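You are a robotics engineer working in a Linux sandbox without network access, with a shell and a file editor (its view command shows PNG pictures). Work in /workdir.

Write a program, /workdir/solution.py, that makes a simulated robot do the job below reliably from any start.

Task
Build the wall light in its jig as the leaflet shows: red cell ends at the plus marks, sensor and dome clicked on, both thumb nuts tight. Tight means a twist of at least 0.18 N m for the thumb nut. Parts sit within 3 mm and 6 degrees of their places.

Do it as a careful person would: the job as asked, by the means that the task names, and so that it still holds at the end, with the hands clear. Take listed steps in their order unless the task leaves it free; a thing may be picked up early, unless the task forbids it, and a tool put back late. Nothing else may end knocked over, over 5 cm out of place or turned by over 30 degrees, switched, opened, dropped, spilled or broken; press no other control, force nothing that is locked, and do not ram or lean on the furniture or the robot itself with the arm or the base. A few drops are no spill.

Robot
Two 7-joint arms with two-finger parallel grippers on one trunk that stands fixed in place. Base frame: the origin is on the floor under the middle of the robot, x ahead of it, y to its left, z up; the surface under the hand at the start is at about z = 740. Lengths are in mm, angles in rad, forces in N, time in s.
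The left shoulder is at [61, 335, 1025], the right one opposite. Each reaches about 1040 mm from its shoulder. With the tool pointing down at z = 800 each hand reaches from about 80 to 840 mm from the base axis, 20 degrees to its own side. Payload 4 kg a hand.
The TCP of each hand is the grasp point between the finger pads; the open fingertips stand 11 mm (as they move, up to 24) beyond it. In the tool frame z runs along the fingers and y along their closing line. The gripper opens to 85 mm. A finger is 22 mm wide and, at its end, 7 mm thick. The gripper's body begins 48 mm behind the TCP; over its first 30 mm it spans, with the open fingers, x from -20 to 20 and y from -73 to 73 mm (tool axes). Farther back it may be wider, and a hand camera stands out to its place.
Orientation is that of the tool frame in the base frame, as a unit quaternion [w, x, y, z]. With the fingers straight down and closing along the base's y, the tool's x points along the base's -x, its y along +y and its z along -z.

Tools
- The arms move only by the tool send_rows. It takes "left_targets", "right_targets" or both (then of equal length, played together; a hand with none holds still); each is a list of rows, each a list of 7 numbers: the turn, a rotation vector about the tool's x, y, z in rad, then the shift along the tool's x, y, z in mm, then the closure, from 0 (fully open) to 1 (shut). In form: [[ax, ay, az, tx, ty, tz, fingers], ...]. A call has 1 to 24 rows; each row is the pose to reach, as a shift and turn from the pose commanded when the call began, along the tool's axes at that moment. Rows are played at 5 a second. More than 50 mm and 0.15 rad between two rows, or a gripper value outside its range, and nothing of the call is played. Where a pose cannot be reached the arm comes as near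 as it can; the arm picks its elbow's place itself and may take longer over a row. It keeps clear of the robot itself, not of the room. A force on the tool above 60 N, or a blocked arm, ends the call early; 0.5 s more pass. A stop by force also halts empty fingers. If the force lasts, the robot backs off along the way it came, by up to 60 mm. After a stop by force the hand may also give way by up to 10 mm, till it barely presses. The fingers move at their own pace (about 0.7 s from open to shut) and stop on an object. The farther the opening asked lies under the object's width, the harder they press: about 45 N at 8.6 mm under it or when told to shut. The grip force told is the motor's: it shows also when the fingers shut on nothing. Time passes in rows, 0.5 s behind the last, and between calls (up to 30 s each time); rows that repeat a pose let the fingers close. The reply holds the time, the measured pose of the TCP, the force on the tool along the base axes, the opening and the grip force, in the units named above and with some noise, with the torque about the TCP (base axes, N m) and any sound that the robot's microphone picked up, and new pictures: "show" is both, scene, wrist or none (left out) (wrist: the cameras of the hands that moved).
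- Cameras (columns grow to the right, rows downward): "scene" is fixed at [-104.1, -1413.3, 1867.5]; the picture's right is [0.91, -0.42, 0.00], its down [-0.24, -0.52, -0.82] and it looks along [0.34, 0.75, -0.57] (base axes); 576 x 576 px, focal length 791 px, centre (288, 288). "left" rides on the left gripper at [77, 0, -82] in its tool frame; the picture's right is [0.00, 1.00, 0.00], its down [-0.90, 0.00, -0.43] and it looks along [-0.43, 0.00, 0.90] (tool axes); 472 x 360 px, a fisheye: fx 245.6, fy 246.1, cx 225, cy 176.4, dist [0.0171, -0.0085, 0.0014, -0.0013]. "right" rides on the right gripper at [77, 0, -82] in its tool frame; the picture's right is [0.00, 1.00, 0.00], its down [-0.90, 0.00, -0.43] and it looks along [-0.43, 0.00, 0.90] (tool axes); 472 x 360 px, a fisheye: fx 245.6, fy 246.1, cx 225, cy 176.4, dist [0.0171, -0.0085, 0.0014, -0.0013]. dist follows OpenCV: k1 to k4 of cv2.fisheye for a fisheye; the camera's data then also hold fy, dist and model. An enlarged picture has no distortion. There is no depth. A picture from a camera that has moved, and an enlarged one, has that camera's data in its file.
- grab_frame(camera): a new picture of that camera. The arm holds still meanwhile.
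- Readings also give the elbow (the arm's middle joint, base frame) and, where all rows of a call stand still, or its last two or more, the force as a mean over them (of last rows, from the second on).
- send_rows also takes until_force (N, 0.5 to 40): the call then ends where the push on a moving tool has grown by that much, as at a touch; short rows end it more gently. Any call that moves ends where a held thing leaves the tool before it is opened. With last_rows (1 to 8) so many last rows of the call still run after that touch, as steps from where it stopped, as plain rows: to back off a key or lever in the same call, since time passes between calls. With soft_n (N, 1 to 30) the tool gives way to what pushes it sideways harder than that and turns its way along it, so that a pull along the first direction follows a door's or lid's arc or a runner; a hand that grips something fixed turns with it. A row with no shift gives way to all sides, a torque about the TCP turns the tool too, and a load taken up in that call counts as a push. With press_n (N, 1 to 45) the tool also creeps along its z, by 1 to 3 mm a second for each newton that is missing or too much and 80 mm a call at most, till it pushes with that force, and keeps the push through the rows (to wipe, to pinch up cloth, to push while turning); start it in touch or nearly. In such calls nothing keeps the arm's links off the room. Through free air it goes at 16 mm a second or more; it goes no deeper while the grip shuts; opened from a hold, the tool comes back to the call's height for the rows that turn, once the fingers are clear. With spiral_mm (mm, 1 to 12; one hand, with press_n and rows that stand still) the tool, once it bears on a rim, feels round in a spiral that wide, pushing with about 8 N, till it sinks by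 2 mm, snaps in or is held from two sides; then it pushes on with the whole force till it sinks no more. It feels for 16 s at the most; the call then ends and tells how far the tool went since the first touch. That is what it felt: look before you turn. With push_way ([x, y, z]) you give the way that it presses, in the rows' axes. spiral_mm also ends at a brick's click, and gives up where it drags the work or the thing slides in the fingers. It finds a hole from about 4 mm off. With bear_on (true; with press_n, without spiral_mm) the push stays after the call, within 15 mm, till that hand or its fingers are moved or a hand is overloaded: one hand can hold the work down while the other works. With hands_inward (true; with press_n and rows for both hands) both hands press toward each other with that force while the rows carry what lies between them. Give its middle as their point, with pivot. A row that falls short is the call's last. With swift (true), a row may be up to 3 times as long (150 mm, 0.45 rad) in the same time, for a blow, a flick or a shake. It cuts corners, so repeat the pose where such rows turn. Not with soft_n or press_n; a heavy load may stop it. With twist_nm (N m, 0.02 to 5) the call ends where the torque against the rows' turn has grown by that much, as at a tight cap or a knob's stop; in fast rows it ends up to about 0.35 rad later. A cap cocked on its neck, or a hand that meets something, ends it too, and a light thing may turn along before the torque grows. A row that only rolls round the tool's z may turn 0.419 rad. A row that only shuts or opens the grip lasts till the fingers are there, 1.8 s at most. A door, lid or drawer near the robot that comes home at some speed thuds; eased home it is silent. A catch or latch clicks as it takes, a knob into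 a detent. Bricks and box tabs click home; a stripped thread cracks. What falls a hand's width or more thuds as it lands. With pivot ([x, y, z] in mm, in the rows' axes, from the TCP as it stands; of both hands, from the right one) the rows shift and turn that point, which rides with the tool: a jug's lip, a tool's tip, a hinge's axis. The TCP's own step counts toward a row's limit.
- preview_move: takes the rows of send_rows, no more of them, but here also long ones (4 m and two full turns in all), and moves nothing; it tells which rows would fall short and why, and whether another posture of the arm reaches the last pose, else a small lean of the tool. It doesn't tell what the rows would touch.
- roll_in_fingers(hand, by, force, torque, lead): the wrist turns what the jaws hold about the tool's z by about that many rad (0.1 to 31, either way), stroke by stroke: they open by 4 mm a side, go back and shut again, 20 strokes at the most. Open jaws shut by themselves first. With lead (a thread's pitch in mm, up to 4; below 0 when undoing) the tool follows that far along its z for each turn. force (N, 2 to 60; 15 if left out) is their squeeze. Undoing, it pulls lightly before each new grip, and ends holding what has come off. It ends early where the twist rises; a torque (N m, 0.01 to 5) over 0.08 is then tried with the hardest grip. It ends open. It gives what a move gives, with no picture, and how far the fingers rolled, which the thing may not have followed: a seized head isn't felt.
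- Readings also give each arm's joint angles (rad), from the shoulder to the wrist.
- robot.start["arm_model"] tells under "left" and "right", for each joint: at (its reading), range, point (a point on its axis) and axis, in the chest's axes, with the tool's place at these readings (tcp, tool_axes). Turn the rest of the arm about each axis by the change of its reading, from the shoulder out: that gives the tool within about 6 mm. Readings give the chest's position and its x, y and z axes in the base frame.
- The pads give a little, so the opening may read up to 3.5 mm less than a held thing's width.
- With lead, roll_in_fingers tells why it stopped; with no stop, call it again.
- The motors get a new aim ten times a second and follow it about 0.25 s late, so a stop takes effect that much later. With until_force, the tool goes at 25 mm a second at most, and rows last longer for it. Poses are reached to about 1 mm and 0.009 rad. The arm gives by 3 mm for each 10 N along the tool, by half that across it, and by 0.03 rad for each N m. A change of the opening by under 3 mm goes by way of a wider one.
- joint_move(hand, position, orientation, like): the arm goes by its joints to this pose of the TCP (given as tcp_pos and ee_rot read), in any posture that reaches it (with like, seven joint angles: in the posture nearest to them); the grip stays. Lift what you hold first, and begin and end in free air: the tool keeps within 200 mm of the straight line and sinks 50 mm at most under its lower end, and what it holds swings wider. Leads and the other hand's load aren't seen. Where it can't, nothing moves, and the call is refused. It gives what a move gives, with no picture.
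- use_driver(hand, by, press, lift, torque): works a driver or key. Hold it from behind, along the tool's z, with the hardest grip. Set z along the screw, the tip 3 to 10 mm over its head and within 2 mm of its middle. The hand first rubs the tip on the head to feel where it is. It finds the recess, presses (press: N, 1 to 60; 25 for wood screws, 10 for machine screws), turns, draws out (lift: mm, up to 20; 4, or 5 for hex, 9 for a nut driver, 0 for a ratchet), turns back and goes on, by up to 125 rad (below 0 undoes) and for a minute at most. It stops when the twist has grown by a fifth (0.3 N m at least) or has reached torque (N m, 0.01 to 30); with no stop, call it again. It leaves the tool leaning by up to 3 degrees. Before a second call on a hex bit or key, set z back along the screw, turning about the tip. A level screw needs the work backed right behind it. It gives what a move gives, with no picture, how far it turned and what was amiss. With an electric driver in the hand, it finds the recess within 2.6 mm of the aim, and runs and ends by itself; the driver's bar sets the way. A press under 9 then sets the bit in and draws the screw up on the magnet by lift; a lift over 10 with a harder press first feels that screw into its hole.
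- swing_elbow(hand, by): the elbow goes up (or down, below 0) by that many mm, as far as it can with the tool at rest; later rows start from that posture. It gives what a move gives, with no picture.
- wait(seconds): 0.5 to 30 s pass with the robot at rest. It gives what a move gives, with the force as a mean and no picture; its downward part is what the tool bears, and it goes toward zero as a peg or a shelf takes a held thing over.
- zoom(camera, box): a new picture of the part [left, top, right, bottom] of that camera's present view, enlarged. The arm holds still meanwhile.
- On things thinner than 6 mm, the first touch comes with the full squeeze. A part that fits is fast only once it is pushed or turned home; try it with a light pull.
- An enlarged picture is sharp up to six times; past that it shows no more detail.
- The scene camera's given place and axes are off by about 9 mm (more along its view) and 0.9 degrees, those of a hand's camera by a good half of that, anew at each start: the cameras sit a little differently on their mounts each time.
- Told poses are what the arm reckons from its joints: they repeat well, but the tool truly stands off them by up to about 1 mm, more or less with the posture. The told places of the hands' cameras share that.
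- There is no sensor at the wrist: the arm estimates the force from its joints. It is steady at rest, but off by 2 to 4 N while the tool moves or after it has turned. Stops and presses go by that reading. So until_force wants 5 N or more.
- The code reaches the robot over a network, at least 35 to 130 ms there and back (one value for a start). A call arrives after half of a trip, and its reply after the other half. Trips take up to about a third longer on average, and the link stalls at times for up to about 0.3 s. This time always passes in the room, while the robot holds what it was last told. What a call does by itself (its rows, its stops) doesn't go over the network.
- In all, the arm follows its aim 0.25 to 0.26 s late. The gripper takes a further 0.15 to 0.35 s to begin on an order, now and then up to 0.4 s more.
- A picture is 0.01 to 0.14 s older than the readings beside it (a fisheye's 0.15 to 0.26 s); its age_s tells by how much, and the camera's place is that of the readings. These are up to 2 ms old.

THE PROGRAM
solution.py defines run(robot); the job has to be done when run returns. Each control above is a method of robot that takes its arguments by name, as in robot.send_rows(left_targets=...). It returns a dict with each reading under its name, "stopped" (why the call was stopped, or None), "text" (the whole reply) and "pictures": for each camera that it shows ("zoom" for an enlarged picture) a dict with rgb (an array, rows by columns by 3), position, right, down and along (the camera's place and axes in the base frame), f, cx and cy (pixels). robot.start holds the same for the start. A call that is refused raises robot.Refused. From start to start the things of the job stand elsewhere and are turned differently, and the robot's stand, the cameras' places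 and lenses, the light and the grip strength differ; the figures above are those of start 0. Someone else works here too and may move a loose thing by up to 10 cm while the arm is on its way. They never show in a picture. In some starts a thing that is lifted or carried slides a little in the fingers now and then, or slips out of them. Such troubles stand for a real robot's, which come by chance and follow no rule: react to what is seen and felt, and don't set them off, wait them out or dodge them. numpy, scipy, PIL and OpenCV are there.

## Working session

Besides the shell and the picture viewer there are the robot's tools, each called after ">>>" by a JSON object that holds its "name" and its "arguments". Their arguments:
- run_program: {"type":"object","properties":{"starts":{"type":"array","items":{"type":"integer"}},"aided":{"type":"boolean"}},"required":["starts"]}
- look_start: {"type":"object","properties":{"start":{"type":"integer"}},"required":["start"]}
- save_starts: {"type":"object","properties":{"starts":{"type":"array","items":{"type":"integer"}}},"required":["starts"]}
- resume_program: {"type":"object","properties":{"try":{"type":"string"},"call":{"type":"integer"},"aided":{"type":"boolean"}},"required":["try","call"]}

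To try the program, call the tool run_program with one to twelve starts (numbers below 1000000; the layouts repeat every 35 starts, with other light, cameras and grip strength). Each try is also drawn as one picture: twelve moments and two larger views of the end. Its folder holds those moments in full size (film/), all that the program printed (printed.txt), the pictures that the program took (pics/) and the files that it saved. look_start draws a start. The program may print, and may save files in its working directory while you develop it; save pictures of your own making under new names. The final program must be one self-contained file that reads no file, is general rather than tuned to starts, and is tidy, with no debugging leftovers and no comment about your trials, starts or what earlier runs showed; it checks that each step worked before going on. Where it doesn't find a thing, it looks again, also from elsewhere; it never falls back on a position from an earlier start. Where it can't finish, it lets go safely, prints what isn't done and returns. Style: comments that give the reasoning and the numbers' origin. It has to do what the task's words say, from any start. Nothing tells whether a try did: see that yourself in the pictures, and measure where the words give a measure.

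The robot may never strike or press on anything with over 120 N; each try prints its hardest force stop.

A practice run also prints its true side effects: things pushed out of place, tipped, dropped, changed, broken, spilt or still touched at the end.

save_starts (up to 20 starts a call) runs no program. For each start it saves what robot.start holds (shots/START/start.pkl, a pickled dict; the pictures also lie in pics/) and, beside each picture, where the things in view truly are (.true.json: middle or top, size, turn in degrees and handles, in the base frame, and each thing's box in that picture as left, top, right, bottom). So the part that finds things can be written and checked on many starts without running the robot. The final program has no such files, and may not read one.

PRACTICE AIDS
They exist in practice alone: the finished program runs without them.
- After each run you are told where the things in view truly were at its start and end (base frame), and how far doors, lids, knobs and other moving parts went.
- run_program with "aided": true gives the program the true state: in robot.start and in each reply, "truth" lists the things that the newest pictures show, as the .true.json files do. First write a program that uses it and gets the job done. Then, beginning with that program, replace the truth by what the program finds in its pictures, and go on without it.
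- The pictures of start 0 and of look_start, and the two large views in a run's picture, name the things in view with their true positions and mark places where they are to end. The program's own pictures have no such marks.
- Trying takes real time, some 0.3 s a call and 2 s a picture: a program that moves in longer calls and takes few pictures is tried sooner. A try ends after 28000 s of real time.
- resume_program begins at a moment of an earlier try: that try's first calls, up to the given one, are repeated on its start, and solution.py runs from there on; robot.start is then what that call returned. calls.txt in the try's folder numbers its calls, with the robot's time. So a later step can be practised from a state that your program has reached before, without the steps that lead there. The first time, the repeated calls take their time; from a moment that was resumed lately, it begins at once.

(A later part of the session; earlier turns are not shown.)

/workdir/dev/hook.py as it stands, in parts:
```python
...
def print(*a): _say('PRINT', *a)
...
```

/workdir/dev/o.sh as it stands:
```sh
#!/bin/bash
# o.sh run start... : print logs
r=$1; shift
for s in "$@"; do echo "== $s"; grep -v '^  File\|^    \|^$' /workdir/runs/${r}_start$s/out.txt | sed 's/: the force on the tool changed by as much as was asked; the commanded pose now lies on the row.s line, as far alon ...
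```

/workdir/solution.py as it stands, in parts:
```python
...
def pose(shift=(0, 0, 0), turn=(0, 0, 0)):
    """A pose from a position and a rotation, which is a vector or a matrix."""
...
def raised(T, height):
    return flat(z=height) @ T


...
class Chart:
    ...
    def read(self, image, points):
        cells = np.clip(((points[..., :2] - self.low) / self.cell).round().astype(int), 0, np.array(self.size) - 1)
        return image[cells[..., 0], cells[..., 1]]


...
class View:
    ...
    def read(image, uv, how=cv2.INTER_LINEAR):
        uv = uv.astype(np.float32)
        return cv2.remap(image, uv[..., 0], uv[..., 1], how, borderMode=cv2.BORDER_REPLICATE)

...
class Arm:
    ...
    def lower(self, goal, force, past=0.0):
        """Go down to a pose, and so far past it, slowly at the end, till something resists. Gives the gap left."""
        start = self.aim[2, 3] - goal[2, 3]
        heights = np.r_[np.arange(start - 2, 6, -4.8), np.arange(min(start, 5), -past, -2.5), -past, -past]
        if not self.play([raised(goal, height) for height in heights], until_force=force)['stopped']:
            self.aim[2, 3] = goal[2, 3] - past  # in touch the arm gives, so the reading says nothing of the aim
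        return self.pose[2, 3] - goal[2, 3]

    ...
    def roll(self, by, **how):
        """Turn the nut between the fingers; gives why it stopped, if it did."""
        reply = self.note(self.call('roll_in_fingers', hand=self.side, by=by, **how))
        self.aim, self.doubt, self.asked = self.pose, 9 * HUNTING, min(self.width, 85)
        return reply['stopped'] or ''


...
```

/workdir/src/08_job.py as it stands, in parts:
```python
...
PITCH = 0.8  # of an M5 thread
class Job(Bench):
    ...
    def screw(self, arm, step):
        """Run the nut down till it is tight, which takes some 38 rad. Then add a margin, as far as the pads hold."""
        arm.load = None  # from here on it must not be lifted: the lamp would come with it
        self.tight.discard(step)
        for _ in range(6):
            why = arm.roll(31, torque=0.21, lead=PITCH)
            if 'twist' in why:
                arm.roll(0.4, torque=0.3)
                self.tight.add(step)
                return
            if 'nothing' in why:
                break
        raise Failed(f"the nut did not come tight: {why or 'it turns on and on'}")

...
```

```bash
cd /workdir/dev; cat hook.py | head -90; python - <<'E'
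import pickle
L=pickle.load(open('../runs/051_start122/log.pkl','rb'))
print(type(L), L.keys() if isinstance(L,dict) else len(L))
E
sed -n 272,282p ../runs/051_start122/calls.txt | cut -c1-400
```

```text
# ======== development logging (not part of the final program)
import pickle as _pk, time as _time, traceback as _tb, builtins as _bi, os as _os
np.set_printoptions(suppress=True, precision=2, linewidth=220)
_out = open('out.txt', 'w'); _V = []; _F = []; _N = [0, 0.0]; _R = []
def _say(*a): _bi.print(f'[{_N[0]} {_N[1]:.0f}]', *a, file=_out, flush=True)
def print(*a): _say('PRINT', *a)
def _six(T): return f'{T[:3,3].round(2)} {(turn_of(T)*1000).round().astype(int)}'
class _Robot:
    def __init__(s, r): s._r = r; s.start = r.start; s.Refused = r.Refused
    def __getattr__(s, n):
        f = getattr(s._r, n)
        def g(**k):
            _N[0] += 1; r = f(**k); _R.append((n, k, r)); _N[1] = r.get('time', _N[1]) or _N[1]
            ex = [l for l in r['text'].split('\n') if l and not l.startswith(('time', 'left_', 'right_', 'chest', 'left joints allow', 'right joints allow'))]
            if ex and n not in ('zoom', 'grab_frame') and not k.get('show'): _say('   >', n, {a: b for a, b in k.items() if 'targets' not in a and a != 'push_way'}, ' / '.join(ex)[:400])
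            return r
        return g
def _wrap(obj, name, after=None, before=None):
    f = obj[name] if isinstance(obj, dict) else getattr(obj, name, None)
    if f is None: return
    def g(*a, **k):
        b = before(*a, **k) if before else None
        r = f(*a, **k)
        if after: after(r, b, *a, **k)
        return r
    obj.__setitem__(name, g) if isinstance(obj, dict) else setattr(obj, name, g)
def _view(v, b, arm, pic): v.id = len(_V); _V.append(dict(pic=pic, hand=v.hand, width=v.width, mount=arm.mount, side=arm.side, call=_N[0]))
_wrap(Arm, 'view', _view)
def _state(job): return [(t.kind.name, t.pose, t in job.fixed) for t in job.fixed + job.loose]
def _meas(r, g, job, view, thing, spread, spans=None):
    _F.append(dict(view=view.id, kind=thing.kind.name, guess=g, at=r[0], match=r[1], spread=spread, spans=spans, others=[(t.kind.name, t.pose) for t in job.fixed + job.loose if t is not thing]))
    _say(f'  fit#{len(_F)-1} v{view.id} {thing.kind.name} m={r[1]:.2f} d={_six(inv(g) @ r[0])} z={r[0][2,3]:.1f}')
_wrap(Job, 'measure', _meas, lambda job, view, thing, *a, **k: thing.pose)
_wrap(Job, 'pick', lambda r, b, job, t, p: _say(f'  gripped w={p.arm.width} dheld={_six(inv(p.hold.held) @ p.arm.held)} F={p.arm.force}'))
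_wrap(Job, 'inspect', None, lambda job, t, p: _say(f'PICK {t.kind.name} {t.middle.round()} tilt={np.degrees(tilt_of(t.pose)):.0f} {p.arm.side} cost={p.cost:.1f} open={p.opening:.0f} lean={np.degrees(lean_and_yaw(inv(p.hold.held))[0]).round()} yaw={np.degrees(lean_and_yaw(p.hand)[1]):.0f}'))
_wrap(Job, 'survey', lambda r, b, job: (_say('SURVEY', round(job.table, 1), ' '.join(f'{t.kind.name.split()[-1]}({t.middle[0]:.0f},{t.middle[1]:.0f}){t.score:.1f}' for t in job.fixed + job.loose))))
_wrap(Arm, 'lower', lambda r, b, arm, goal, *a, **k: _say(f'  lowered err={(arm.pose[:3,3]-goal[:3,3]).round(1)} {(turn_of(arm.pose @ inv(goal))*1000).round().astype(int)} F={arm.force}'))
_wrap(Arm, 'roll', lambda r, b, arm, *a, **k: _say(f'  rolled d={(arm.pose[:3,3]-b).round(1)} F={arm.force} T={_R[-1][2][arm.side+"_torque"]}'), lambda arm, *a, **k: arm.pose[:3, 3])
_wrap(Job, 'insert', lambda r, b, job, arm, step, *a: _say(f'INSERT {step.kind.name} ok={r} calls={_N[0]-b}'), lambda *a: _N[0])
_wrap(Job, 'check_hold', lambda r, b, job, arm, *a: _say(f'  hold d={_six(inv(nearest_alike(arm.load.kind, b, arm.held)) @ arm.held)}'), lambda job, arm, *a: arm.held)
_wrap(Job, 'put_down', None, lambda job, arm, spots: _say('PUTDOWN', spots[0][:3, 3].round()))
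_wrap(Job, 'look_at_seat', lambda r, b, job, arm, t, step: _say(f'SEAT {t.kind.name} shows={r} sits={job.sits(t, step)} off={_six(inv(nearest_alike(t.kind, job.seat(step), t.pose)) @ t.pose)}'))
_X = []
def _exam(r, b, job, kind, spot):
    _X.append(dict(views=[len(_V) - 2, len(_V) - 1], kind=kind.name, spot=spot, things=_state(job), table=job.table, at=r and r.pose, truth=_R[-1][2].get('truth')))
    _say(f'EXAMINE#{len(_X)-1} v{len(_V)-1} {kind.name} {spot.round()} ->', r and f'{r.middle.round(1)} tilt={np.degrees(tilt_of(r.pose)):.0f} m={r.score-1:.2f}', f'cpu={_time.process_time()-b:.0f}')
_wrap(Job, 'examine', _exam, lambda *a: _time.process_time())
_S = {}; _ALL = list(STEPS)
def _snap(job, step, *a):
    k = _ALL.index(step); things = job.fixed + job.loose
    _say(f'STEP {k} {step.kind.name}')
    _S[_N[0]] = dict(things=_state(job), scores=[t.score for t in things], done={_ALL.index(s): things.index(t) for s, t in job.done.items()}, clicks=job.call.clicks, tight=[_ALL.index(s) for s in job.tight], arms=[(a.mount, a.asked) for a in job.arms], table=job.table, room=job.room_map, foreign=job.foreign)
_wrap(Job, 'attempt', None, _snap)
_wrap(Arm, 'lift_elbow', lambda r, b, arm, *a: _N[0] > b[0] and _say('  elbow', b[1], '->', arm.elbow), lambda arm, *a: (_N[0], arm.elbow))
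RESUME = None  # (run, call number in out.txt)
def _restore(job, snap):
    kinds = {k.name: k for k in KIT}
    job.table, job.room_map, job.call.clicks, job.tight = snap['table'], snap['room'], snap['clicks'], {_ALL[k] for k in snap['tight']}
    job.foreign = snap.get('foreign', job.foreign)
    for a, s in zip(job.arms, snap['arms']): a.mount, a.asked = s
    for (n, p, fx), sc in zip(snap['things'], snap['scores']): (job.fixed if fx else job.loose).append(Thing(kinds[n], p, sc))
    job.done = {_ALL[k]: job.fixed[i] for k, i in snap['done'].items()}
_run = run
def run(robot):
    t0 = _time.time()
    try:
        if RESUME:
            Job.survey = lambda job: _restore(job, _pk.load(open(f'/workdir/runs/{RESUME[0]}/log.pkl', 'rb'))['snaps'][RESUME[1]])
        _run(_Robot(robot))
    except Exception:
        _say(_tb.format_exc())
    finally:
        _say('END real', round(_time.time() - t0), 'cpu', round(_time.process_time())); _pk.dump(dict(views=_V, fits=_F, snaps=_S, calls=_R, start=robot.start, exams=_X), open('log.pkl', 'wb'))
_wrap(Job, 'register', lambda r, b, job, v, spot, part: _say(f'  reg v{v.id} err={(apply(r, spot) - spot).round(1)} {yaw_of(r)*1000:.0f} m={_LAST[0]:.2f}'))
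_LAST = [0]
_wrap(globals(), 'fit', lambda r, b, *a, **k: _LAST.__setitem__(0, r[1]))
_wrap(Job, 'see_seat', lambda r, b, job, v, step, part: _say(f'  carrier d={_six(inv(b) @ job.seat(step))} m={_LAST[0]:.2f}'), lambda job, v, step, part: job.seat(step))
<class 'dict'> dict_keys(['views', 'fits', 'snaps', 'calls', 'start', 'exams'])
272 684.2 s send_rows
273 684.3 s zoom
274 685.3 s send_rows
275 687.9 s send_rows
276 689.5 s send_rows
277 755.9 s roll_in_fingers
278 826.2 s roll_in_fingers
279 827.7 s send_rows
280 829.1 s send_rows
281 831.7 s send_rows
282 831.8 s grab_frame
```

```bash
cd /workdir/dev; for s in 112 113 114 115 116 117 118 119 120 121 122 123; do echo == $s; ./o.sh 051 $s | grep -E "roll" | sed 's/  */ /g; s/> roll_in_fingers//; s/stopped: the twist at the wrist rose to the torque asked for/TIGHT/' | cut -c1-170; done
```

```text
== 112
[273 556]  {'hand': 'left', 'by': 31, 'torque': 0.21, 'lead': 0.8} fingers rolled: 16.232 / strokes: 6
[273 556] rolled d=[ 0.3 0.3 -3.1] F=[ 3.5 -1. -3.1] T=[-0.45, 0.95, 0.64]
[274 616]  {'hand': 'left', 'by': 31, 'torque': 0.21, 'lead': 0.8} fingers rolled: 12.566 / strokes: 5
[274 616] rolled d=[ 0.7 0.5 -1.7] F=[ 1.3 -1.3 -3.4] T=[-0.24, 0.55, 0.63]
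[275 670]  {'hand': 'left', 'by': 31, 'torque': 0.21, 'lead': 0.8} fingers rolled: 8.954 / strokes: 5 / TIGHT
[275 670] rolled d=[-0.3 0.3 -1.7] F=[ 1.4 0.1 -1.5] T=[-0.36, 0.54, 0.39]
[276 684]  {'hand': 'left', 'by': 0.4, 'torque': 0.3} fingers rolled: 0.227 / strokes: 2 / TIGHT
[276 684] rolled d=[-0.1 -0.2 0. ] F=[ 1.3 -1.3 -1.9] T=[-0.2, 0.62, 0.43]
[291 772]  {'hand': 'right', 'by': 31, 'torque': 0.21, 'lead': 0.8} fingers rolled: 15.882 / strokes: 6
[291 772] rolled d=[-0.5 -0.3 -2. ] F=[ 0.9 -0.2 -3.6] T=[0.14, 0.18, -0.09]
[292 831]  {'hand': 'right', 'by': 31, 'torque': 0.21, 'lead': 0.8} fingers rolled: 12.566 / strokes: 5
[292 831] rolled d=[-0.8 -0.3 -1.6] F=[ 0.5 0.6 -4. ] T=[0.04, 0.0, -0.31]
[293 885]  {'hand': 'right', 'by': 31, 'torque': 0.21, 'lead': 0.8} fingers rolled: 9.093 / strokes: 5 / TIGHT
[293 885] rolled d=[ 0.5 0.6 -1.1] F=[ 0.4 -0.1 -3. ] T=[0.1, 0.1, 0.01]
[294 898]  {'hand': 'right', 'by': 0.4, 'torque': 0.3} fingers rolled: 0.401 / strokes: 1
[294 898] rolled d=[ 0.3 -0.4 -0.3] F=[-0.1 0.4 -2.7] T=[0.06, 0.03, -0.16]
== 113
[247 486]  {'hand': 'left', 'by': 31, 'torque': 0.21, 'lead': 0.8} fingers rolled: 16.057 / strokes: 6
[247 486] rolled d=[-0.3 0.3 -0.7] F=[ 0. 2.7 -12. ] T=[-0.34, -0.08, -0.27]
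[248 547]  {'hand': 'left', 'by': 31, 'torque': 0.21, 'lead': 0.8} fingers rolled: 12.566 / strokes: 5
[248 547] rolled d=[ 0.1 -0.2 -0.5] F=[ 0.5 3.4 -13.3] T=[-0.4, -0.01, -0.09]
[249 610]  {'hand': 'left', 'by': 31, 'torque': 0.21, 'lead': 0.8} fingers rolled: 9.442 / strokes: 6 / TIGHT
[249 610] rolled d=[-0.5 -0.5 -0.7] F=[-2.4 -2.4 -1.7] T=[0.29, -0.53, 0.01]
[250 623]  {'hand': 'left', 'by': 0.4, 'torque': 0.3} fingers rolled: 0.227 / strokes: 2 / TIGHT
[250 623] rolled d=[ 0.6 -0.6 0.1] F=[-0.7 -2.2 -1.6] T=[0.18, -0.18, -0.06]
[276 735]  {'hand': 'right', 'by': 31, 'torque': 0.21, 'lead': 0.8} fingers rolled: 15.708 / strokes: 6
[276 735] rolled d=[-0.1 0.1 -1.3] F=[-2.7 0.9 -2.7] T=[0.1, -0.58, -0.1]
[277 796]  {'hand': 'right', 'by': 31, 'torque': 0.21, 'lead': 0.8} fingers rolled: 12.566 / strokes: 5
[277 796] rolled d=[-0.7 -0.5 -1.6] F=[-3.5 1.4 -3.3] T=[-0.08, -0.64, 0.05]
[278 860]  {'hand': 'right', 'by': 31, 'torque': 0.21, 'lead': 0.8} fingers rolled: 9.652 / strokes: 6 / TIGHT
[278 860] rolled d=[ 1.4 -0.3 -1.1] F=[ 0.4 0.1 -1.3] T=[-0.08, 0.19, -0.06]
[279 873]  {'hand': 'right', 'by': 0.4, 'torque': 0.3} fingers rolled: 0.105 / strokes: 2 / TIGHT
[279 873] rolled d=[0. 0. 0.1] F=[-0.2 0.8 -1.6] T=[-0.32, -0.18, -0.14]
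== 114
[274 530]  {'hand': 'right', 'by': 31, 'torque': 0.21, 'lead': 0.8} fingers rolled: 15.882 / strokes: 6
[274 530] rolled d=[-1.6 1.4 -1.8] F=[-3.9 -1.1 -1.3] T=[0.65, -0.53, -0.18]
[275 602]  {'hand': 'right', 'by': 31, 'torque': 0.21, 'lead': 0.8} fingers rolled: 15.708 / strokes: 6
[275 602] rolled d=[-0.1 -1. -2.1] F=[-3.4 -1.7 -1.9] T=[0.73, -0.5, -0.02]
[276 651]  {'hand': 'right', 'by': 31, 'torque': 0.21, 'lead': 0.8} fingers rolled: 6.301 / strokes: 5 / TIGHT
[276 651] rolled d=[ 0.5 -0.3 -0.4] F=[-1.6 2. -2.1] T=[-0.18, -0.19, 0.13]
[277 662]  {'hand': 'right', 'by': 0.4, 'torque': 0.3} fingers rolled: 0.017 / strokes: 2 / TIGHT
[277 662] rolled d=[0. 0. 0.] F=[-0.1 0.4 -1.4] T=[-0.03, -0.02, 0.1]
[294 750]  {'hand': 'left', 'by': 31, 'torque': 0.21, 'lead': 0.8} fingers rolled: 16.232 / strokes: 6
[294 750] rolled d=[1.2 0.4 0.3] F=[ 1.1 4.9 -4.2] T=[-0.33, 0.95, 0.69]
[295 810]  {'hand': 'left', 'by': 31, 'torque': 0.21, 'lead': 0.8} fingers rolled: 12.566 / strokes: 5
[295 810] rolled d=[-1.3 1.6 1. ] F=[ 2.7 3.7 -3.7] T=[-0.05, 1.03, 0.59]
[296 863]  {'hand': 'left', 'by': 31, 'torque': 0.21, 'lead': 0.8} fingers rolled: 8.762 / strokes: 5 / TIGHT
[296 863] rolled d=[ 0.4 -1. -1. ] F=[ 2. 3. -2.5] T=[-0.07, 0.73, 0.32]
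[297 875]  {'hand': 'left', 'by': 0.4, 'torque': 0.3} fingers rolled: 0.017 / strokes: 2 / TIGHT
[297 875] rolled d=[-0.3 0.1 0.2] F=[ 3. 3. -3.6] T=[-0.05, 0.94, 0.31]
== 115
[258 484]  {'hand': 'left', 'by': 31, 'torque': 0.21, 'lead': 0.8} fingers rolled: 16.232 / strokes: 6
[258 484] rolled d=[-1.7 1.7 -1.7] F=[-4. 0.9 -3.1] T=[0.51, -0.01, 0.28]
[259 544]  {'hand': 'left', 'by': 31, 'torque': 0.21, 'lead': 0.8} fingers rolled: 12.566 / strokes: 5
[259 544] rolled d=[ 0.3 -0.8 -1.2] F=[-4.3 -0.1 -4.5] T=[0.67, -0.1, 0.43]
[260 598]  {'hand': 'left', 'by': 31, 'torque': 0.21, 'lead': 0.8} fingers rolled: 8.762 / strokes: 5 / TIGHT
[260 598] rolled d=[-0.5 0. 0. ] F=[-2.3 0.5 -1.1] T=[0.21, -0.08, 0.03]
[261 610]  {'hand': 'left', 'by': 0.4, 'torque': 0.3} fingers rolled: 0.017 / strokes: 2 / TIGHT
[261 610] rolled d=[-0.7 0.2 -0.2] F=[-3.6 -1.4 -3.3] T=[0.68, 0.02, 0.03]
[280 701]  {'hand': 'right', 'by': 31, 'torque': 0.21, 'lead': 0.8} fingers rolled: 16.057 / strokes: 6
[280 701] rolled d=[ 0.6 0.5 -1.4] F=[-4.8 -0.1 -1.2] T=[0.83, -0.18, -0.09]
[281 761]  {'hand': 'right', 'by': 31, 'torque': 0.21, 'lead': 0.8} fingers rolled: 12.566 / strokes: 5
[281 761] rolled d=[-0.4 -0.2 -1.4] F=[-5.1 -2.9 -2.8] T=[1.2, -0.23, -0.06]
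[282 814]  {'hand': 'right', 'by': 31, 'torque': 0.21, 'lead': 0.8} fingers rolled: 8.762 / strokes: 5 / TIGHT
[282 814] rolled d=[-0.2 0.1 -0.4] F=[-3.6 -0.6 -0.1] T=[0.5, -0.33, -0.15]
[283 826]  {'hand': 'right', 'by': 0.4, 'torque': 0.3} fingers rolled: 0.017 / strokes: 2 / TIGHT
[283 826] rolled d=[-0.5 0.2 0. ] F=[-4.5 -0.2 -1.1] T=[0.52, -0.31, -0.09]
== 116
[253 480]  {'hand': 'left', 'by': 31, 'torque': 0.21, 'lead': 0.8} fingers rolled: 16.232 / strokes: 6
[253 480] rolled d=[-1.3 1. -1.4] F=[-1.8 -3.4 -5.4] T=[0.25, -0.65, -0.11]
[254 540]  {'hand': 'left', 'by': 31, 'torque': 0.21, 'lead': 0.8} fingers rolled: 12.566 / strokes: 5
[254 540] rolled d=[-1.2 0.2 -0.6] F=[ 0.1 -4.7 -7.7] T=[0.54, -0.36, -0.11]
[255 595]  {'hand': 'left', 'by': 31, 'torque': 0.21, 'lead': 0.8} fingers rolled: 8.762 / strokes: 5 / TIGHT
[255 595] rolled d=[ 0. -1.1 -1.4] F=[-3.1 -1.5 -4.2] T=[0.11, -0.64, -0.04]
[256 607]  {'hand': 'left', 'by': 0.4, 'torque': 0.3} fingers rolled: 0.017 / strokes: 2 / TIGHT
[256 607] rolled d=[0.1 0.3 0.1] F=[-0.7 -0.7 -6.7] T=[-0.1, -0.41, -0.2]
[271 693]  {'hand': 'right', 'by': 31, 'torque': 0.21, 'lead': 0.8} fingers rolled: 16.057 / strokes: 6
[271 693] rolled d=[-1.6 0.4 -0.3] F=[-1.3 7.4 2.2] T=[-1.13, -0.41, -0.1]
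[272 753]  {'hand': 'right', 'by': 31, 'torque': 0.21, 'lead': 0.8} fingers rolled: 12.566 / strokes: 5
[272 753] rolled d=[ 0.5 0.1 -0.7] F=[0.2 8.2 1.5] T=[-1.28, -0.31, 0.07]
[273 807]  {'hand': 'right', 'by': 31, 'torque': 0.21, 'lead': 0.8} fingers rolled: 8.762 / strokes: 5 / TIGHT
[273 807] rolled d=[-0.3 -0.3 -0.2] F=[-0.5 2.9 -0.7] T=[-0.3, -0.2, -0.03]
[274 820]  {'hand': 'right', 'by': 0.4, 'torque': 0.3} fingers rolled: 0.105 / strokes: 2 / TIGHT
[274 820] rolled d=[0.3 0.1 0.2] F=[ 1.2 4.5 -0.4] T=[-0.62, -0.05, 0.08]
== 117
[249 482]  {'hand': 'left', 'by': 31, 'torque': 0.21, 'lead': 0.8} fingers rolled: 16.057 / strokes: 6
[249 482] rolled d=[ 0. 0.3 -1. ] F=[ 1.1 -1.5 -1.1] T=[-0.05, 0.41, -0.31]
[250 554]  {'hand': 'left', 'by': 31, 'torque': 0.21, 'lead': 0.8} fingers rolled: 15.533 / strokes: 6
[250 554] rolled d=[-0.3 -0.4 -0.8] F=[ 0.7 -2.9 -1.1] T=[0.16, 0.29, -0.36]
[251 602]  {'hand': 'left', 'by': 31, 'torque': 0.21, 'lead': 0.8} fingers rolled: 6.301 / strokes: 5 / TIGHT
[251 602] rolled d=[ 0.5 -0.4 -0.2] F=[-1.9 0.3 -1.4] T=[0.1, -0.22, -0.05]
[252 614]  {'hand': 'left', 'by': 0.4, 'torque': 0.3} fingers rolled: 0.017 / strokes: 2 / TIGHT
[252 614] rolled d=[0. 0.4 0.1] F=[-1.2 -0.5 0.2] T=[-0.01, -0.18, -0.12]
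[267 701]  {'hand': 'right', 'by': 31, 'torque': 0.21, 'lead': 0.8} fingers rolled: 15.708 / strokes: 6
[267 701] rolled d=[ 1.1 -0.2 -0.5] F=[ 4.5 -0.1 -2.2] T=[0.18, 1.01, 0.08]
[268 773]  {'hand': 'right', 'by': 31, 'torque': 0.21, 'lead': 0.8} fingers rolled: 15.533 / strokes: 6
[268 773] rolled d=[-0.4 -0.6 -1.8] F=[ 3.9 1. -2.5] T=[-0.12, 0.8, 0.03]
[269 823]  {'hand': 'right', 'by': 31, 'torque': 0.21, 'lead': 0.8} fingers rolled: 6.51 / strokes: 5 / TIGHT
[269 823] rolled d=[ 0.8 0.3 -0.1] F=[ 0.8 -1. -1.9] T=[-0.04, 0.1, -0.1]
[270 835]  {'hand': 'right', 'by': 0.4, 'torque': 0.3} fingers rolled: 0.035 / strokes: 2 / TIGHT
[270 835] rolled d=[-0.1 -0.1 -0.2] F=[ 0.8 -0.9 -1.3] T=[0.03, 0.08, -0.09]
== 118
[269 555]  {'hand': 'left', 'by': 31, 'torque': 0.21, 'lead': 0.8} fingers rolled: 15.882 / strokes: 6
[269 555] rolled d=[-2.8 0.9 -2.6] F=[ 0.2 -0.7 -1.2] T=[-0.13, -0.07, -0.24]
[270 627]  {'hand': 'left', 'by': 31, 'torque': 0.21, 'lead': 0.8} fingers rolled: 15.708 / strokes: 6
[270 627] rolled d=[ 1.2 -1.8 -1.7] F=[ 0.3 -0.7 -2.9] T=[-0.1, -0.14, -0.06]
[271 677]  {'hand': 'left', 'by': 31, 'torque': 0.21, 'lead': 0.8} fingers rolled: 6.405 / strokes: 5 / TIGHT
[271 677] rolled d=[ 0.5 0. -0.1] F=[ 0.6 0.4 -1. ] T=[-0.17, 0.24, -0.01]
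[272 689]  {'hand': 'left', 'by': 0.4, 'torque': 0.3} fingers rolled: 0.035 / strokes: 2 / TIGHT
[272 689] rolled d=[ 0.1 0.5 -0.4] F=[ 2.5 0.5 -2.6] T=[0.02, 0.46, 0.16]
[287 774]  {'hand': 'right', 'by': 31, 'torque': 0.21, 'lead': 0.8} fingers rolled: 15.708 / strokes: 6
[287 774] rolled d=[ 0.9 1.3 -1.5] F=[-2.2 0.3 0.3] T=[0.13, -0.67, 0.07]
[288 847]  {'hand': 'right', 'by': 31, 'torque': 0.21, 'lead': 0.8} fingers rolled: 15.533 / strokes: 6
[288 847] rolled d=[-1.2 0.3 -0.8] F=[-0.8 -1.2 -0.2] T=[0.15, -0.49, 0.09]
[289 896]  {'hand': 'right', 'by': 31, 'torque': 0.21, 'lead': 0.8} fingers rolled: 6.51 / strokes: 5 / TIGHT
[289 896] rolled d=[ 0.4 -0.2 -1. ] F=[ 0. 0.7 -0.7] T=[-0.08, 0.01, -0.03]
[290 909]  {'hand': 'right', 'by': 0.4, 'torque': 0.3} fingers rolled: 0.017 / strokes: 2 / TIGHT
[290 909] rolled d=[ 0.5 -0.1 0.4] F=[-0.5 -0.3 1. ] T=[0.11, -0.01, -0.08]
== 119
[254 476]  {'hand': 'right', 'by': 31, 'torque': 0.21, 'lead': 0.8} fingers rolled: 16.232 / strokes: 6
[254 476] rolled d=[ 0.2 0.4 -1.5] F=[-0.4 2.3 0.6] T=[-0.31, -0.01, -0.01]
[255 535]  {'hand': 'right', 'by': 31, 'torque': 0.21, 'lead': 0.8} fingers rolled: 12.566 / strokes: 5
[255 535] rolled d=[-0.7 -0.4 -2.4] F=[-1. 1.8 0.1] T=[-0.26, -0.06, 0.05]
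[256 589]  {'hand': 'right', 'by': 31, 'torque': 0.21, 'lead': 0.8} fingers rolled: 8.762 / strokes: 5 / TIGHT
[256 589] rolled d=[-1.2 -0.1 -0.9] F=[ 0.9 -2.4 -0.1] T=[0.25, 0.03, -0.1]
[257 601]  {'hand': 'right', 'by': 0.4, 'torque': 0.3} fingers rolled: 0.017 / strokes: 2 / TIGHT
[257 601] rolled d=[ 0.1 0.1 -0.2] F=[-0.3 0.7 0.3] T=[-0.17, -0.08, -0.16]
[275 693]  {'hand': 'left', 'by': 31, 'torque': 0.21, 'lead': 0.8} fingers rolled: 16.232 / strokes: 6
[275 693] rolled d=[-0.3 -0.7 -1.8] F=[ 2.5 -1.1 4.3] T=[0.16, 0.54, -0.32]
[276 753]  {'hand': 'left', 'by': 31, 'torque': 0.21, 'lead': 0.8} fingers rolled: 12.566 / strokes: 5
[276 753] rolled d=[ 0. 0.6 -0.8] F=[ 1.6 -1.6 3.8] T=[0.2, 0.45, -0.38]
[277 807]  {'hand': 'left', 'by': 31, 'torque': 0.21, 'lead': 0.8} fingers rolled: 8.762 / strokes: 5 / TIGHT
[277 807] rolled d=[-0.2 0.3 -0.2] F=[ 0.3 -0.7 1.6] T=[0.16, 0.17, -0.24]
[278 820]  {'hand': 'left', 'by': 0.4, 'torque': 0.3} fingers rolled: 0.017 / strokes: 2 / TIGHT
[278 820] rolled d=[0.2 0.1 0. ] F=[ 2.2 -1. 3.5] T=[0.06, 0.41, -0.25]
== 120
[265 520]  {'hand': 'left', 'by': 31, 'torque': 0.21, 'lead': 0.8} fingers rolled: 16.057 / strokes: 6
[265 520] rolled d=[ 1.1 -0.4 -1.8] F=[ 0.4 4.4 -1.6] T=[-0.21, 0.52, -0.31]
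[266 592]  {'hand': 'left', 'by': 31, 'torque': 0.21, 'lead': 0.8} fingers rolled: 15.533 / strokes: 6
[266 592] rolled d=[-1.9 1.1 -0.9] F=[ 0. 4. -1.1] T=[-0.16, 0.51, -0.46]
[267 633]  {'hand': 'left', 'by': 31, 'torque': 0.21, 'lead': 0.8} fingers rolled: 5.777 / strokes: 4 / TIGHT
[267 633] rolled d=[ 0.1 -0.9 -0.5] F=[-0.4 3.9 -0.6] T=[-0.28, 0.22, -0.26]
[268 645]  {'hand': 'left', 'by': 0.4, 'torque': 0.3} fingers rolled: 0.035 / strokes: 2 / TIGHT
[268 645] rolled d=[0.5 0.1 0.2] F=[-1. 3.8 -1.2] T=[-0.36, 0.33, -0.36]
[292 751]  {'hand': 'right', 'by': 31, 'torque': 0.21, 'lead': 0.8} fingers rolled: 15.184 / strokes: 6
[292 751] rolled d=[-2. 1. 0.6] F=[-0.9 -1.8 -4.6] T=[0.28, -0.13, -0.07]
[293 812]  {'hand': 'right', 'by': 31, 'torque': 0.21, 'lead': 0.8} fingers rolled: 12.741 / strokes: 5
[293 812] rolled d=[-0.4 0.2 -0.5] F=[-1. -3. -4.4] T=[0.43, -0.32, 0.02]
[294 876]  {'hand': 'right', 'by': 31, 'torque': 0.21, 'lead': 0.8} fingers rolled: 10.105 / strokes: 6 / TIGHT
[294 876] rolled d=[ 0.6 -0.1 -0.8] F=[ 0.7 0.4 -3.1] T=[0.02, 0.1, 0.11]
[295 889]  {'hand': 'right', 'by': 0.4, 'torque': 0.3} fingers rolled: 0.017 / strokes: 2 / TIGHT
[295 889] rolled d=[ 0.3 -0.1 0.1] F=[-1.4 -1.2 -2.6] T=[0.18, -0.24, 0.07]
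== 121
[259 528]  {'hand': 'left', 'by': 31, 'torque': 0.21, 'lead': 0.8} fingers rolled: 16.232 / strokes: 6
[259 528] rolled d=[-2.2 -1.3 -0.1] F=[ 0.5 0. -3.5] T=[-0.28, 0.31, -0.37]
[260 587]  {'hand': 'left', 'by': 31, 'torque': 0.21, 'lead': 0.8} fingers rolled: 12.566 / strokes: 5
[260 587] rolled d=[-0.5 0.2 -0.3] F=[ 0.1 -0.4 -3.5] T=[-0.19, 0.12, -0.31]
[261 641]  {'hand': 'left', 'by': 31, 'torque': 0.21, 'lead': 0.8} fingers rolled: 8.762 / strokes: 5 / TIGHT
[261 641] rolled d=[0.9 0.9 0.8] F=[ 2.1 -1.5 -2.1] T=[0.04, 0.45, -0.3]
[262 654]  {'hand': 'left', 'by': 0.4, 'torque': 0.3} fingers rolled: 0.017 / strokes: 2 / TIGHT
[262 654] rolled d=[ 0.3 -0.1 0.1] F=[ 1.1 0.1 -3.6] T=[-0.18, 0.24, -0.2]
[277 742]  {'hand': 'right', 'by': 31, 'torque': 0.21, 'lead': 0.8} fingers rolled: 15.882 / strokes: 6
[277 742] rolled d=[-0.5 0.4 0.3] F=[-0.7 1.4 -7.3] T=[-0.23, 0.18, 0.41]
[278 802]  {'hand': 'right', 'by': 31, 'torque': 0.21, 'lead': 0.8} fingers rolled: 12.566 / strokes: 5
[278 802] rolled d=[0. 0.1 0.8] F=[-0.1 1.7 -9. ] T=[-0.25, 0.33, 0.48]
[279 864]  {'hand': 'right', 'by': 31, 'torque': 0.21, 'lead': 0.8} fingers rolled: 9.477 / strokes: 6 / TIGHT
[279 864] rolled d=[-0.7 -0.6 1.2] F=[-1.1 0.9 -0.2] T=[-0.18, -0.16, 0.25]
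[280 877]  {'hand': 'right', 'by': 0.4, 'torque': 0.3} fingers rolled: 0.14 / strokes: 2 / TIGHT
[280 877] rolled d=[-0.2 0.1 0. ] F=[ 0.1 -0.2 -1.6] T=[-0.01, 0.08, 0.25]
== 122
[247 501]  {'hand': 'right', 'by': 31, 'torque': 0.21, 'lead': 0.8} fingers rolled: 15.708 / strokes: 6
[247 501] rolled d=[-1.5 0.2 -1.2] F=[-2.4 -3.6 0. ] T=[0.77, -0.32, -0.19]
[248 562]  {'hand': 'right', 'by': 31, 'torque': 0.21, 'lead': 0.8} fingers rolled: 12.566 / strokes: 5
[248 562] rolled d=[-0.3 -0.4 -1. ] F=[-0.7 -3.6 0.2] T=[0.93, -0.13, -0.2]
[249 626]  {'hand': 'right', 'by': 31, 'torque': 0.21, 'lead': 0.8} fingers rolled: 9.652 / strokes: 6 / TIGHT
[249 626] rolled d=[ 1.1 -0.5 0.3] F=[-0.2 -0.7 -0.5] T=[0.11, -0.17, 0.0]
[250 638]  {'hand': 'right', 'by': 0.4, 'torque': 0.3} fingers rolled: 0.017 / strokes: 2 / TIGHT
[250 638] rolled d=[-0.1 0. 0. ] F=[-0.4 -1.7 -0.8] T=[0.29, -0.16, -0.01]
[277 756]  {'hand': 'left', 'by': 31, 'torque': 0.21, 'lead': 0.8} fingers rolled: 17.104 / strokes: 6
[277 756] rolled d=[ 2.7 -0.3 3.8] F=[-2. -3.9 -7.6] T=[1.1, -0.67, -0.73]
[278 826]  {'hand': 'left', 'by': 31, 'torque': 0.21, 'lead': 0.8} fingers rolled: 10.996 / strokes: 5 / stopped: the grip shut on nothing
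[278 826] rolled d=[-0.5 0. 5.3] F=[ 0.1 -1. -1.8] T=[0.26, -0.09, -0.13]
[294 870]  {'hand': 'left', 'by': -3.141592653589793} fingers rolled: -3.142 / strokes: 3
[294 870] rolled d=[ 0.5 -0.1 1.1] F=[-0.3 -1.2 -0.8] T=[0.25, -0.03, -0.07]
[295 929]  {'hand': 'left', 'by': 31, 'torque': 0.21, 'lead': 0.8} fingers rolled: 12.933 / strokes: 6 / TIGHT
[295 929] rolled d=[ 0. -0.6 -1.2] F=[-1.6 -0.9 -3.8] T=[0.34, -0.51, -0.25]
[296 941]  {'hand': 'left', 'by': 0.4, 'torque': 0.3} fingers rolled: 0.017 / strokes: 2 / TIGHT
[296 941] rolled d=[-0.2 -0.2 0.2] F=[-1.1 -1.8 -3.5] T=[0.45, -0.36, -0.18]
== 123
[285 560]  {'hand': 'right', 'by': 31, 'torque': 0.21, 'lead': 0.8} fingers rolled: 13.963 / strokes: 5
[285 560] rolled d=[ 0.1 1.8 -2.9] F=[0.2 1. 1.6] T=[-0.58, 0.12, -0.37]
[286 621]  {'hand': 'right', 'by': 31, 'torque': 0.21, 'lead': 0.8} fingers rolled: 12.566 / strokes: 5
[286 621] rolled d=[ 0. 0.7 -1.8] F=[1.1 0.9 2.4] T=[-0.49, 0.42, -0.32]
[287 688]  {'hand': 'right', 'by': 31, 'torque': 0.21, 'lead': 0.8} fingers rolled: 10.996 / strokes: 6 / TIGHT
[287 688] rolled d=[-0.7 -0.5 -1.5] F=[-0.1 0.6 -2.6] T=[-0.2, -0.23, -0.38]
[288 700]  {'hand': 'right', 'by': 0.4, 'torque': 0.3} fingers rolled: 0.035 / strokes: 2 / TIGHT
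[288 700] rolled d=[0.1 0. 0.2] F=[-1.5 -0.4 -1.5] T=[-0.18, -0.22, -0.27]
[306 791]  {'hand': 'left', 'by': 31, 'torque': 0.21, 'lead': 0.8} fingers rolled: 15.882 / strokes: 6
[306 791] rolled d=[ 0.2 0.3 -4.3] F=[ 0.1 0.8 -5.7] T=[-0.29, -0.19, -0.38]
[307 852]  {'hand': 'left', 'by': 31, 'torque': 0.21, 'lead': 0.8} fingers rolled: 12.566 / strokes: 5
[307 852] rolled d=[ 0.4 -0.2 -0.7] F=[-0.2 2.3 -7.3] T=[-0.57, -0.31, -0.5]
[308 906]  {'hand': 'left', 'by': 31, 'torque': 0.21, 'lead': 0.8} fingers rolled: 8.762 / strokes: 5 / TIGHT
[308 906] rolled d=[-0.1 -0.4 -0.4] F=[ 0.9 1.7 -4.1] T=[-0.44, -0.02, -0.15]
[309 918]  {'hand': 'left', 'by': 0.4, 'torque': 0.3} fingers rolled: 0.017 / strokes: 2 / TIGHT
[309 918] rolled d=[-0.5 0.2 0.3] F=[ 0.4 1.6 -4.4] T=[-0.26, -0.15, -0.18]
```

```bash
cd /workdir; python - <<'E'
p='src/08_job.py'
s=open(p).read()
a="""        self.tight.discard(step)
        for _ in range(6):
            why = arm.roll(31, torque=0.21, lead=PITCH)
"""
b="""        self.tight.discard(step)
        height = arm.pose[2, 3]
        for _ in range(6):
            if arm.pose[2, 3] > height + 1:  # with each new grip the fingers may creep up the nut
                arm.lower(raised(arm.aim, height - arm.pose[2, 3]), 7)
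            why = arm.roll(31, torque=0.21, lead=PITCH)
"""
assert a in s
s=s.replace(a,b)
open(p,'w').write(s)
E
cd dev; python build.py hook.py; cd ..; python -c "import ast;ast.parse(open('solution.py').read())"
```

```text
(no output)
```

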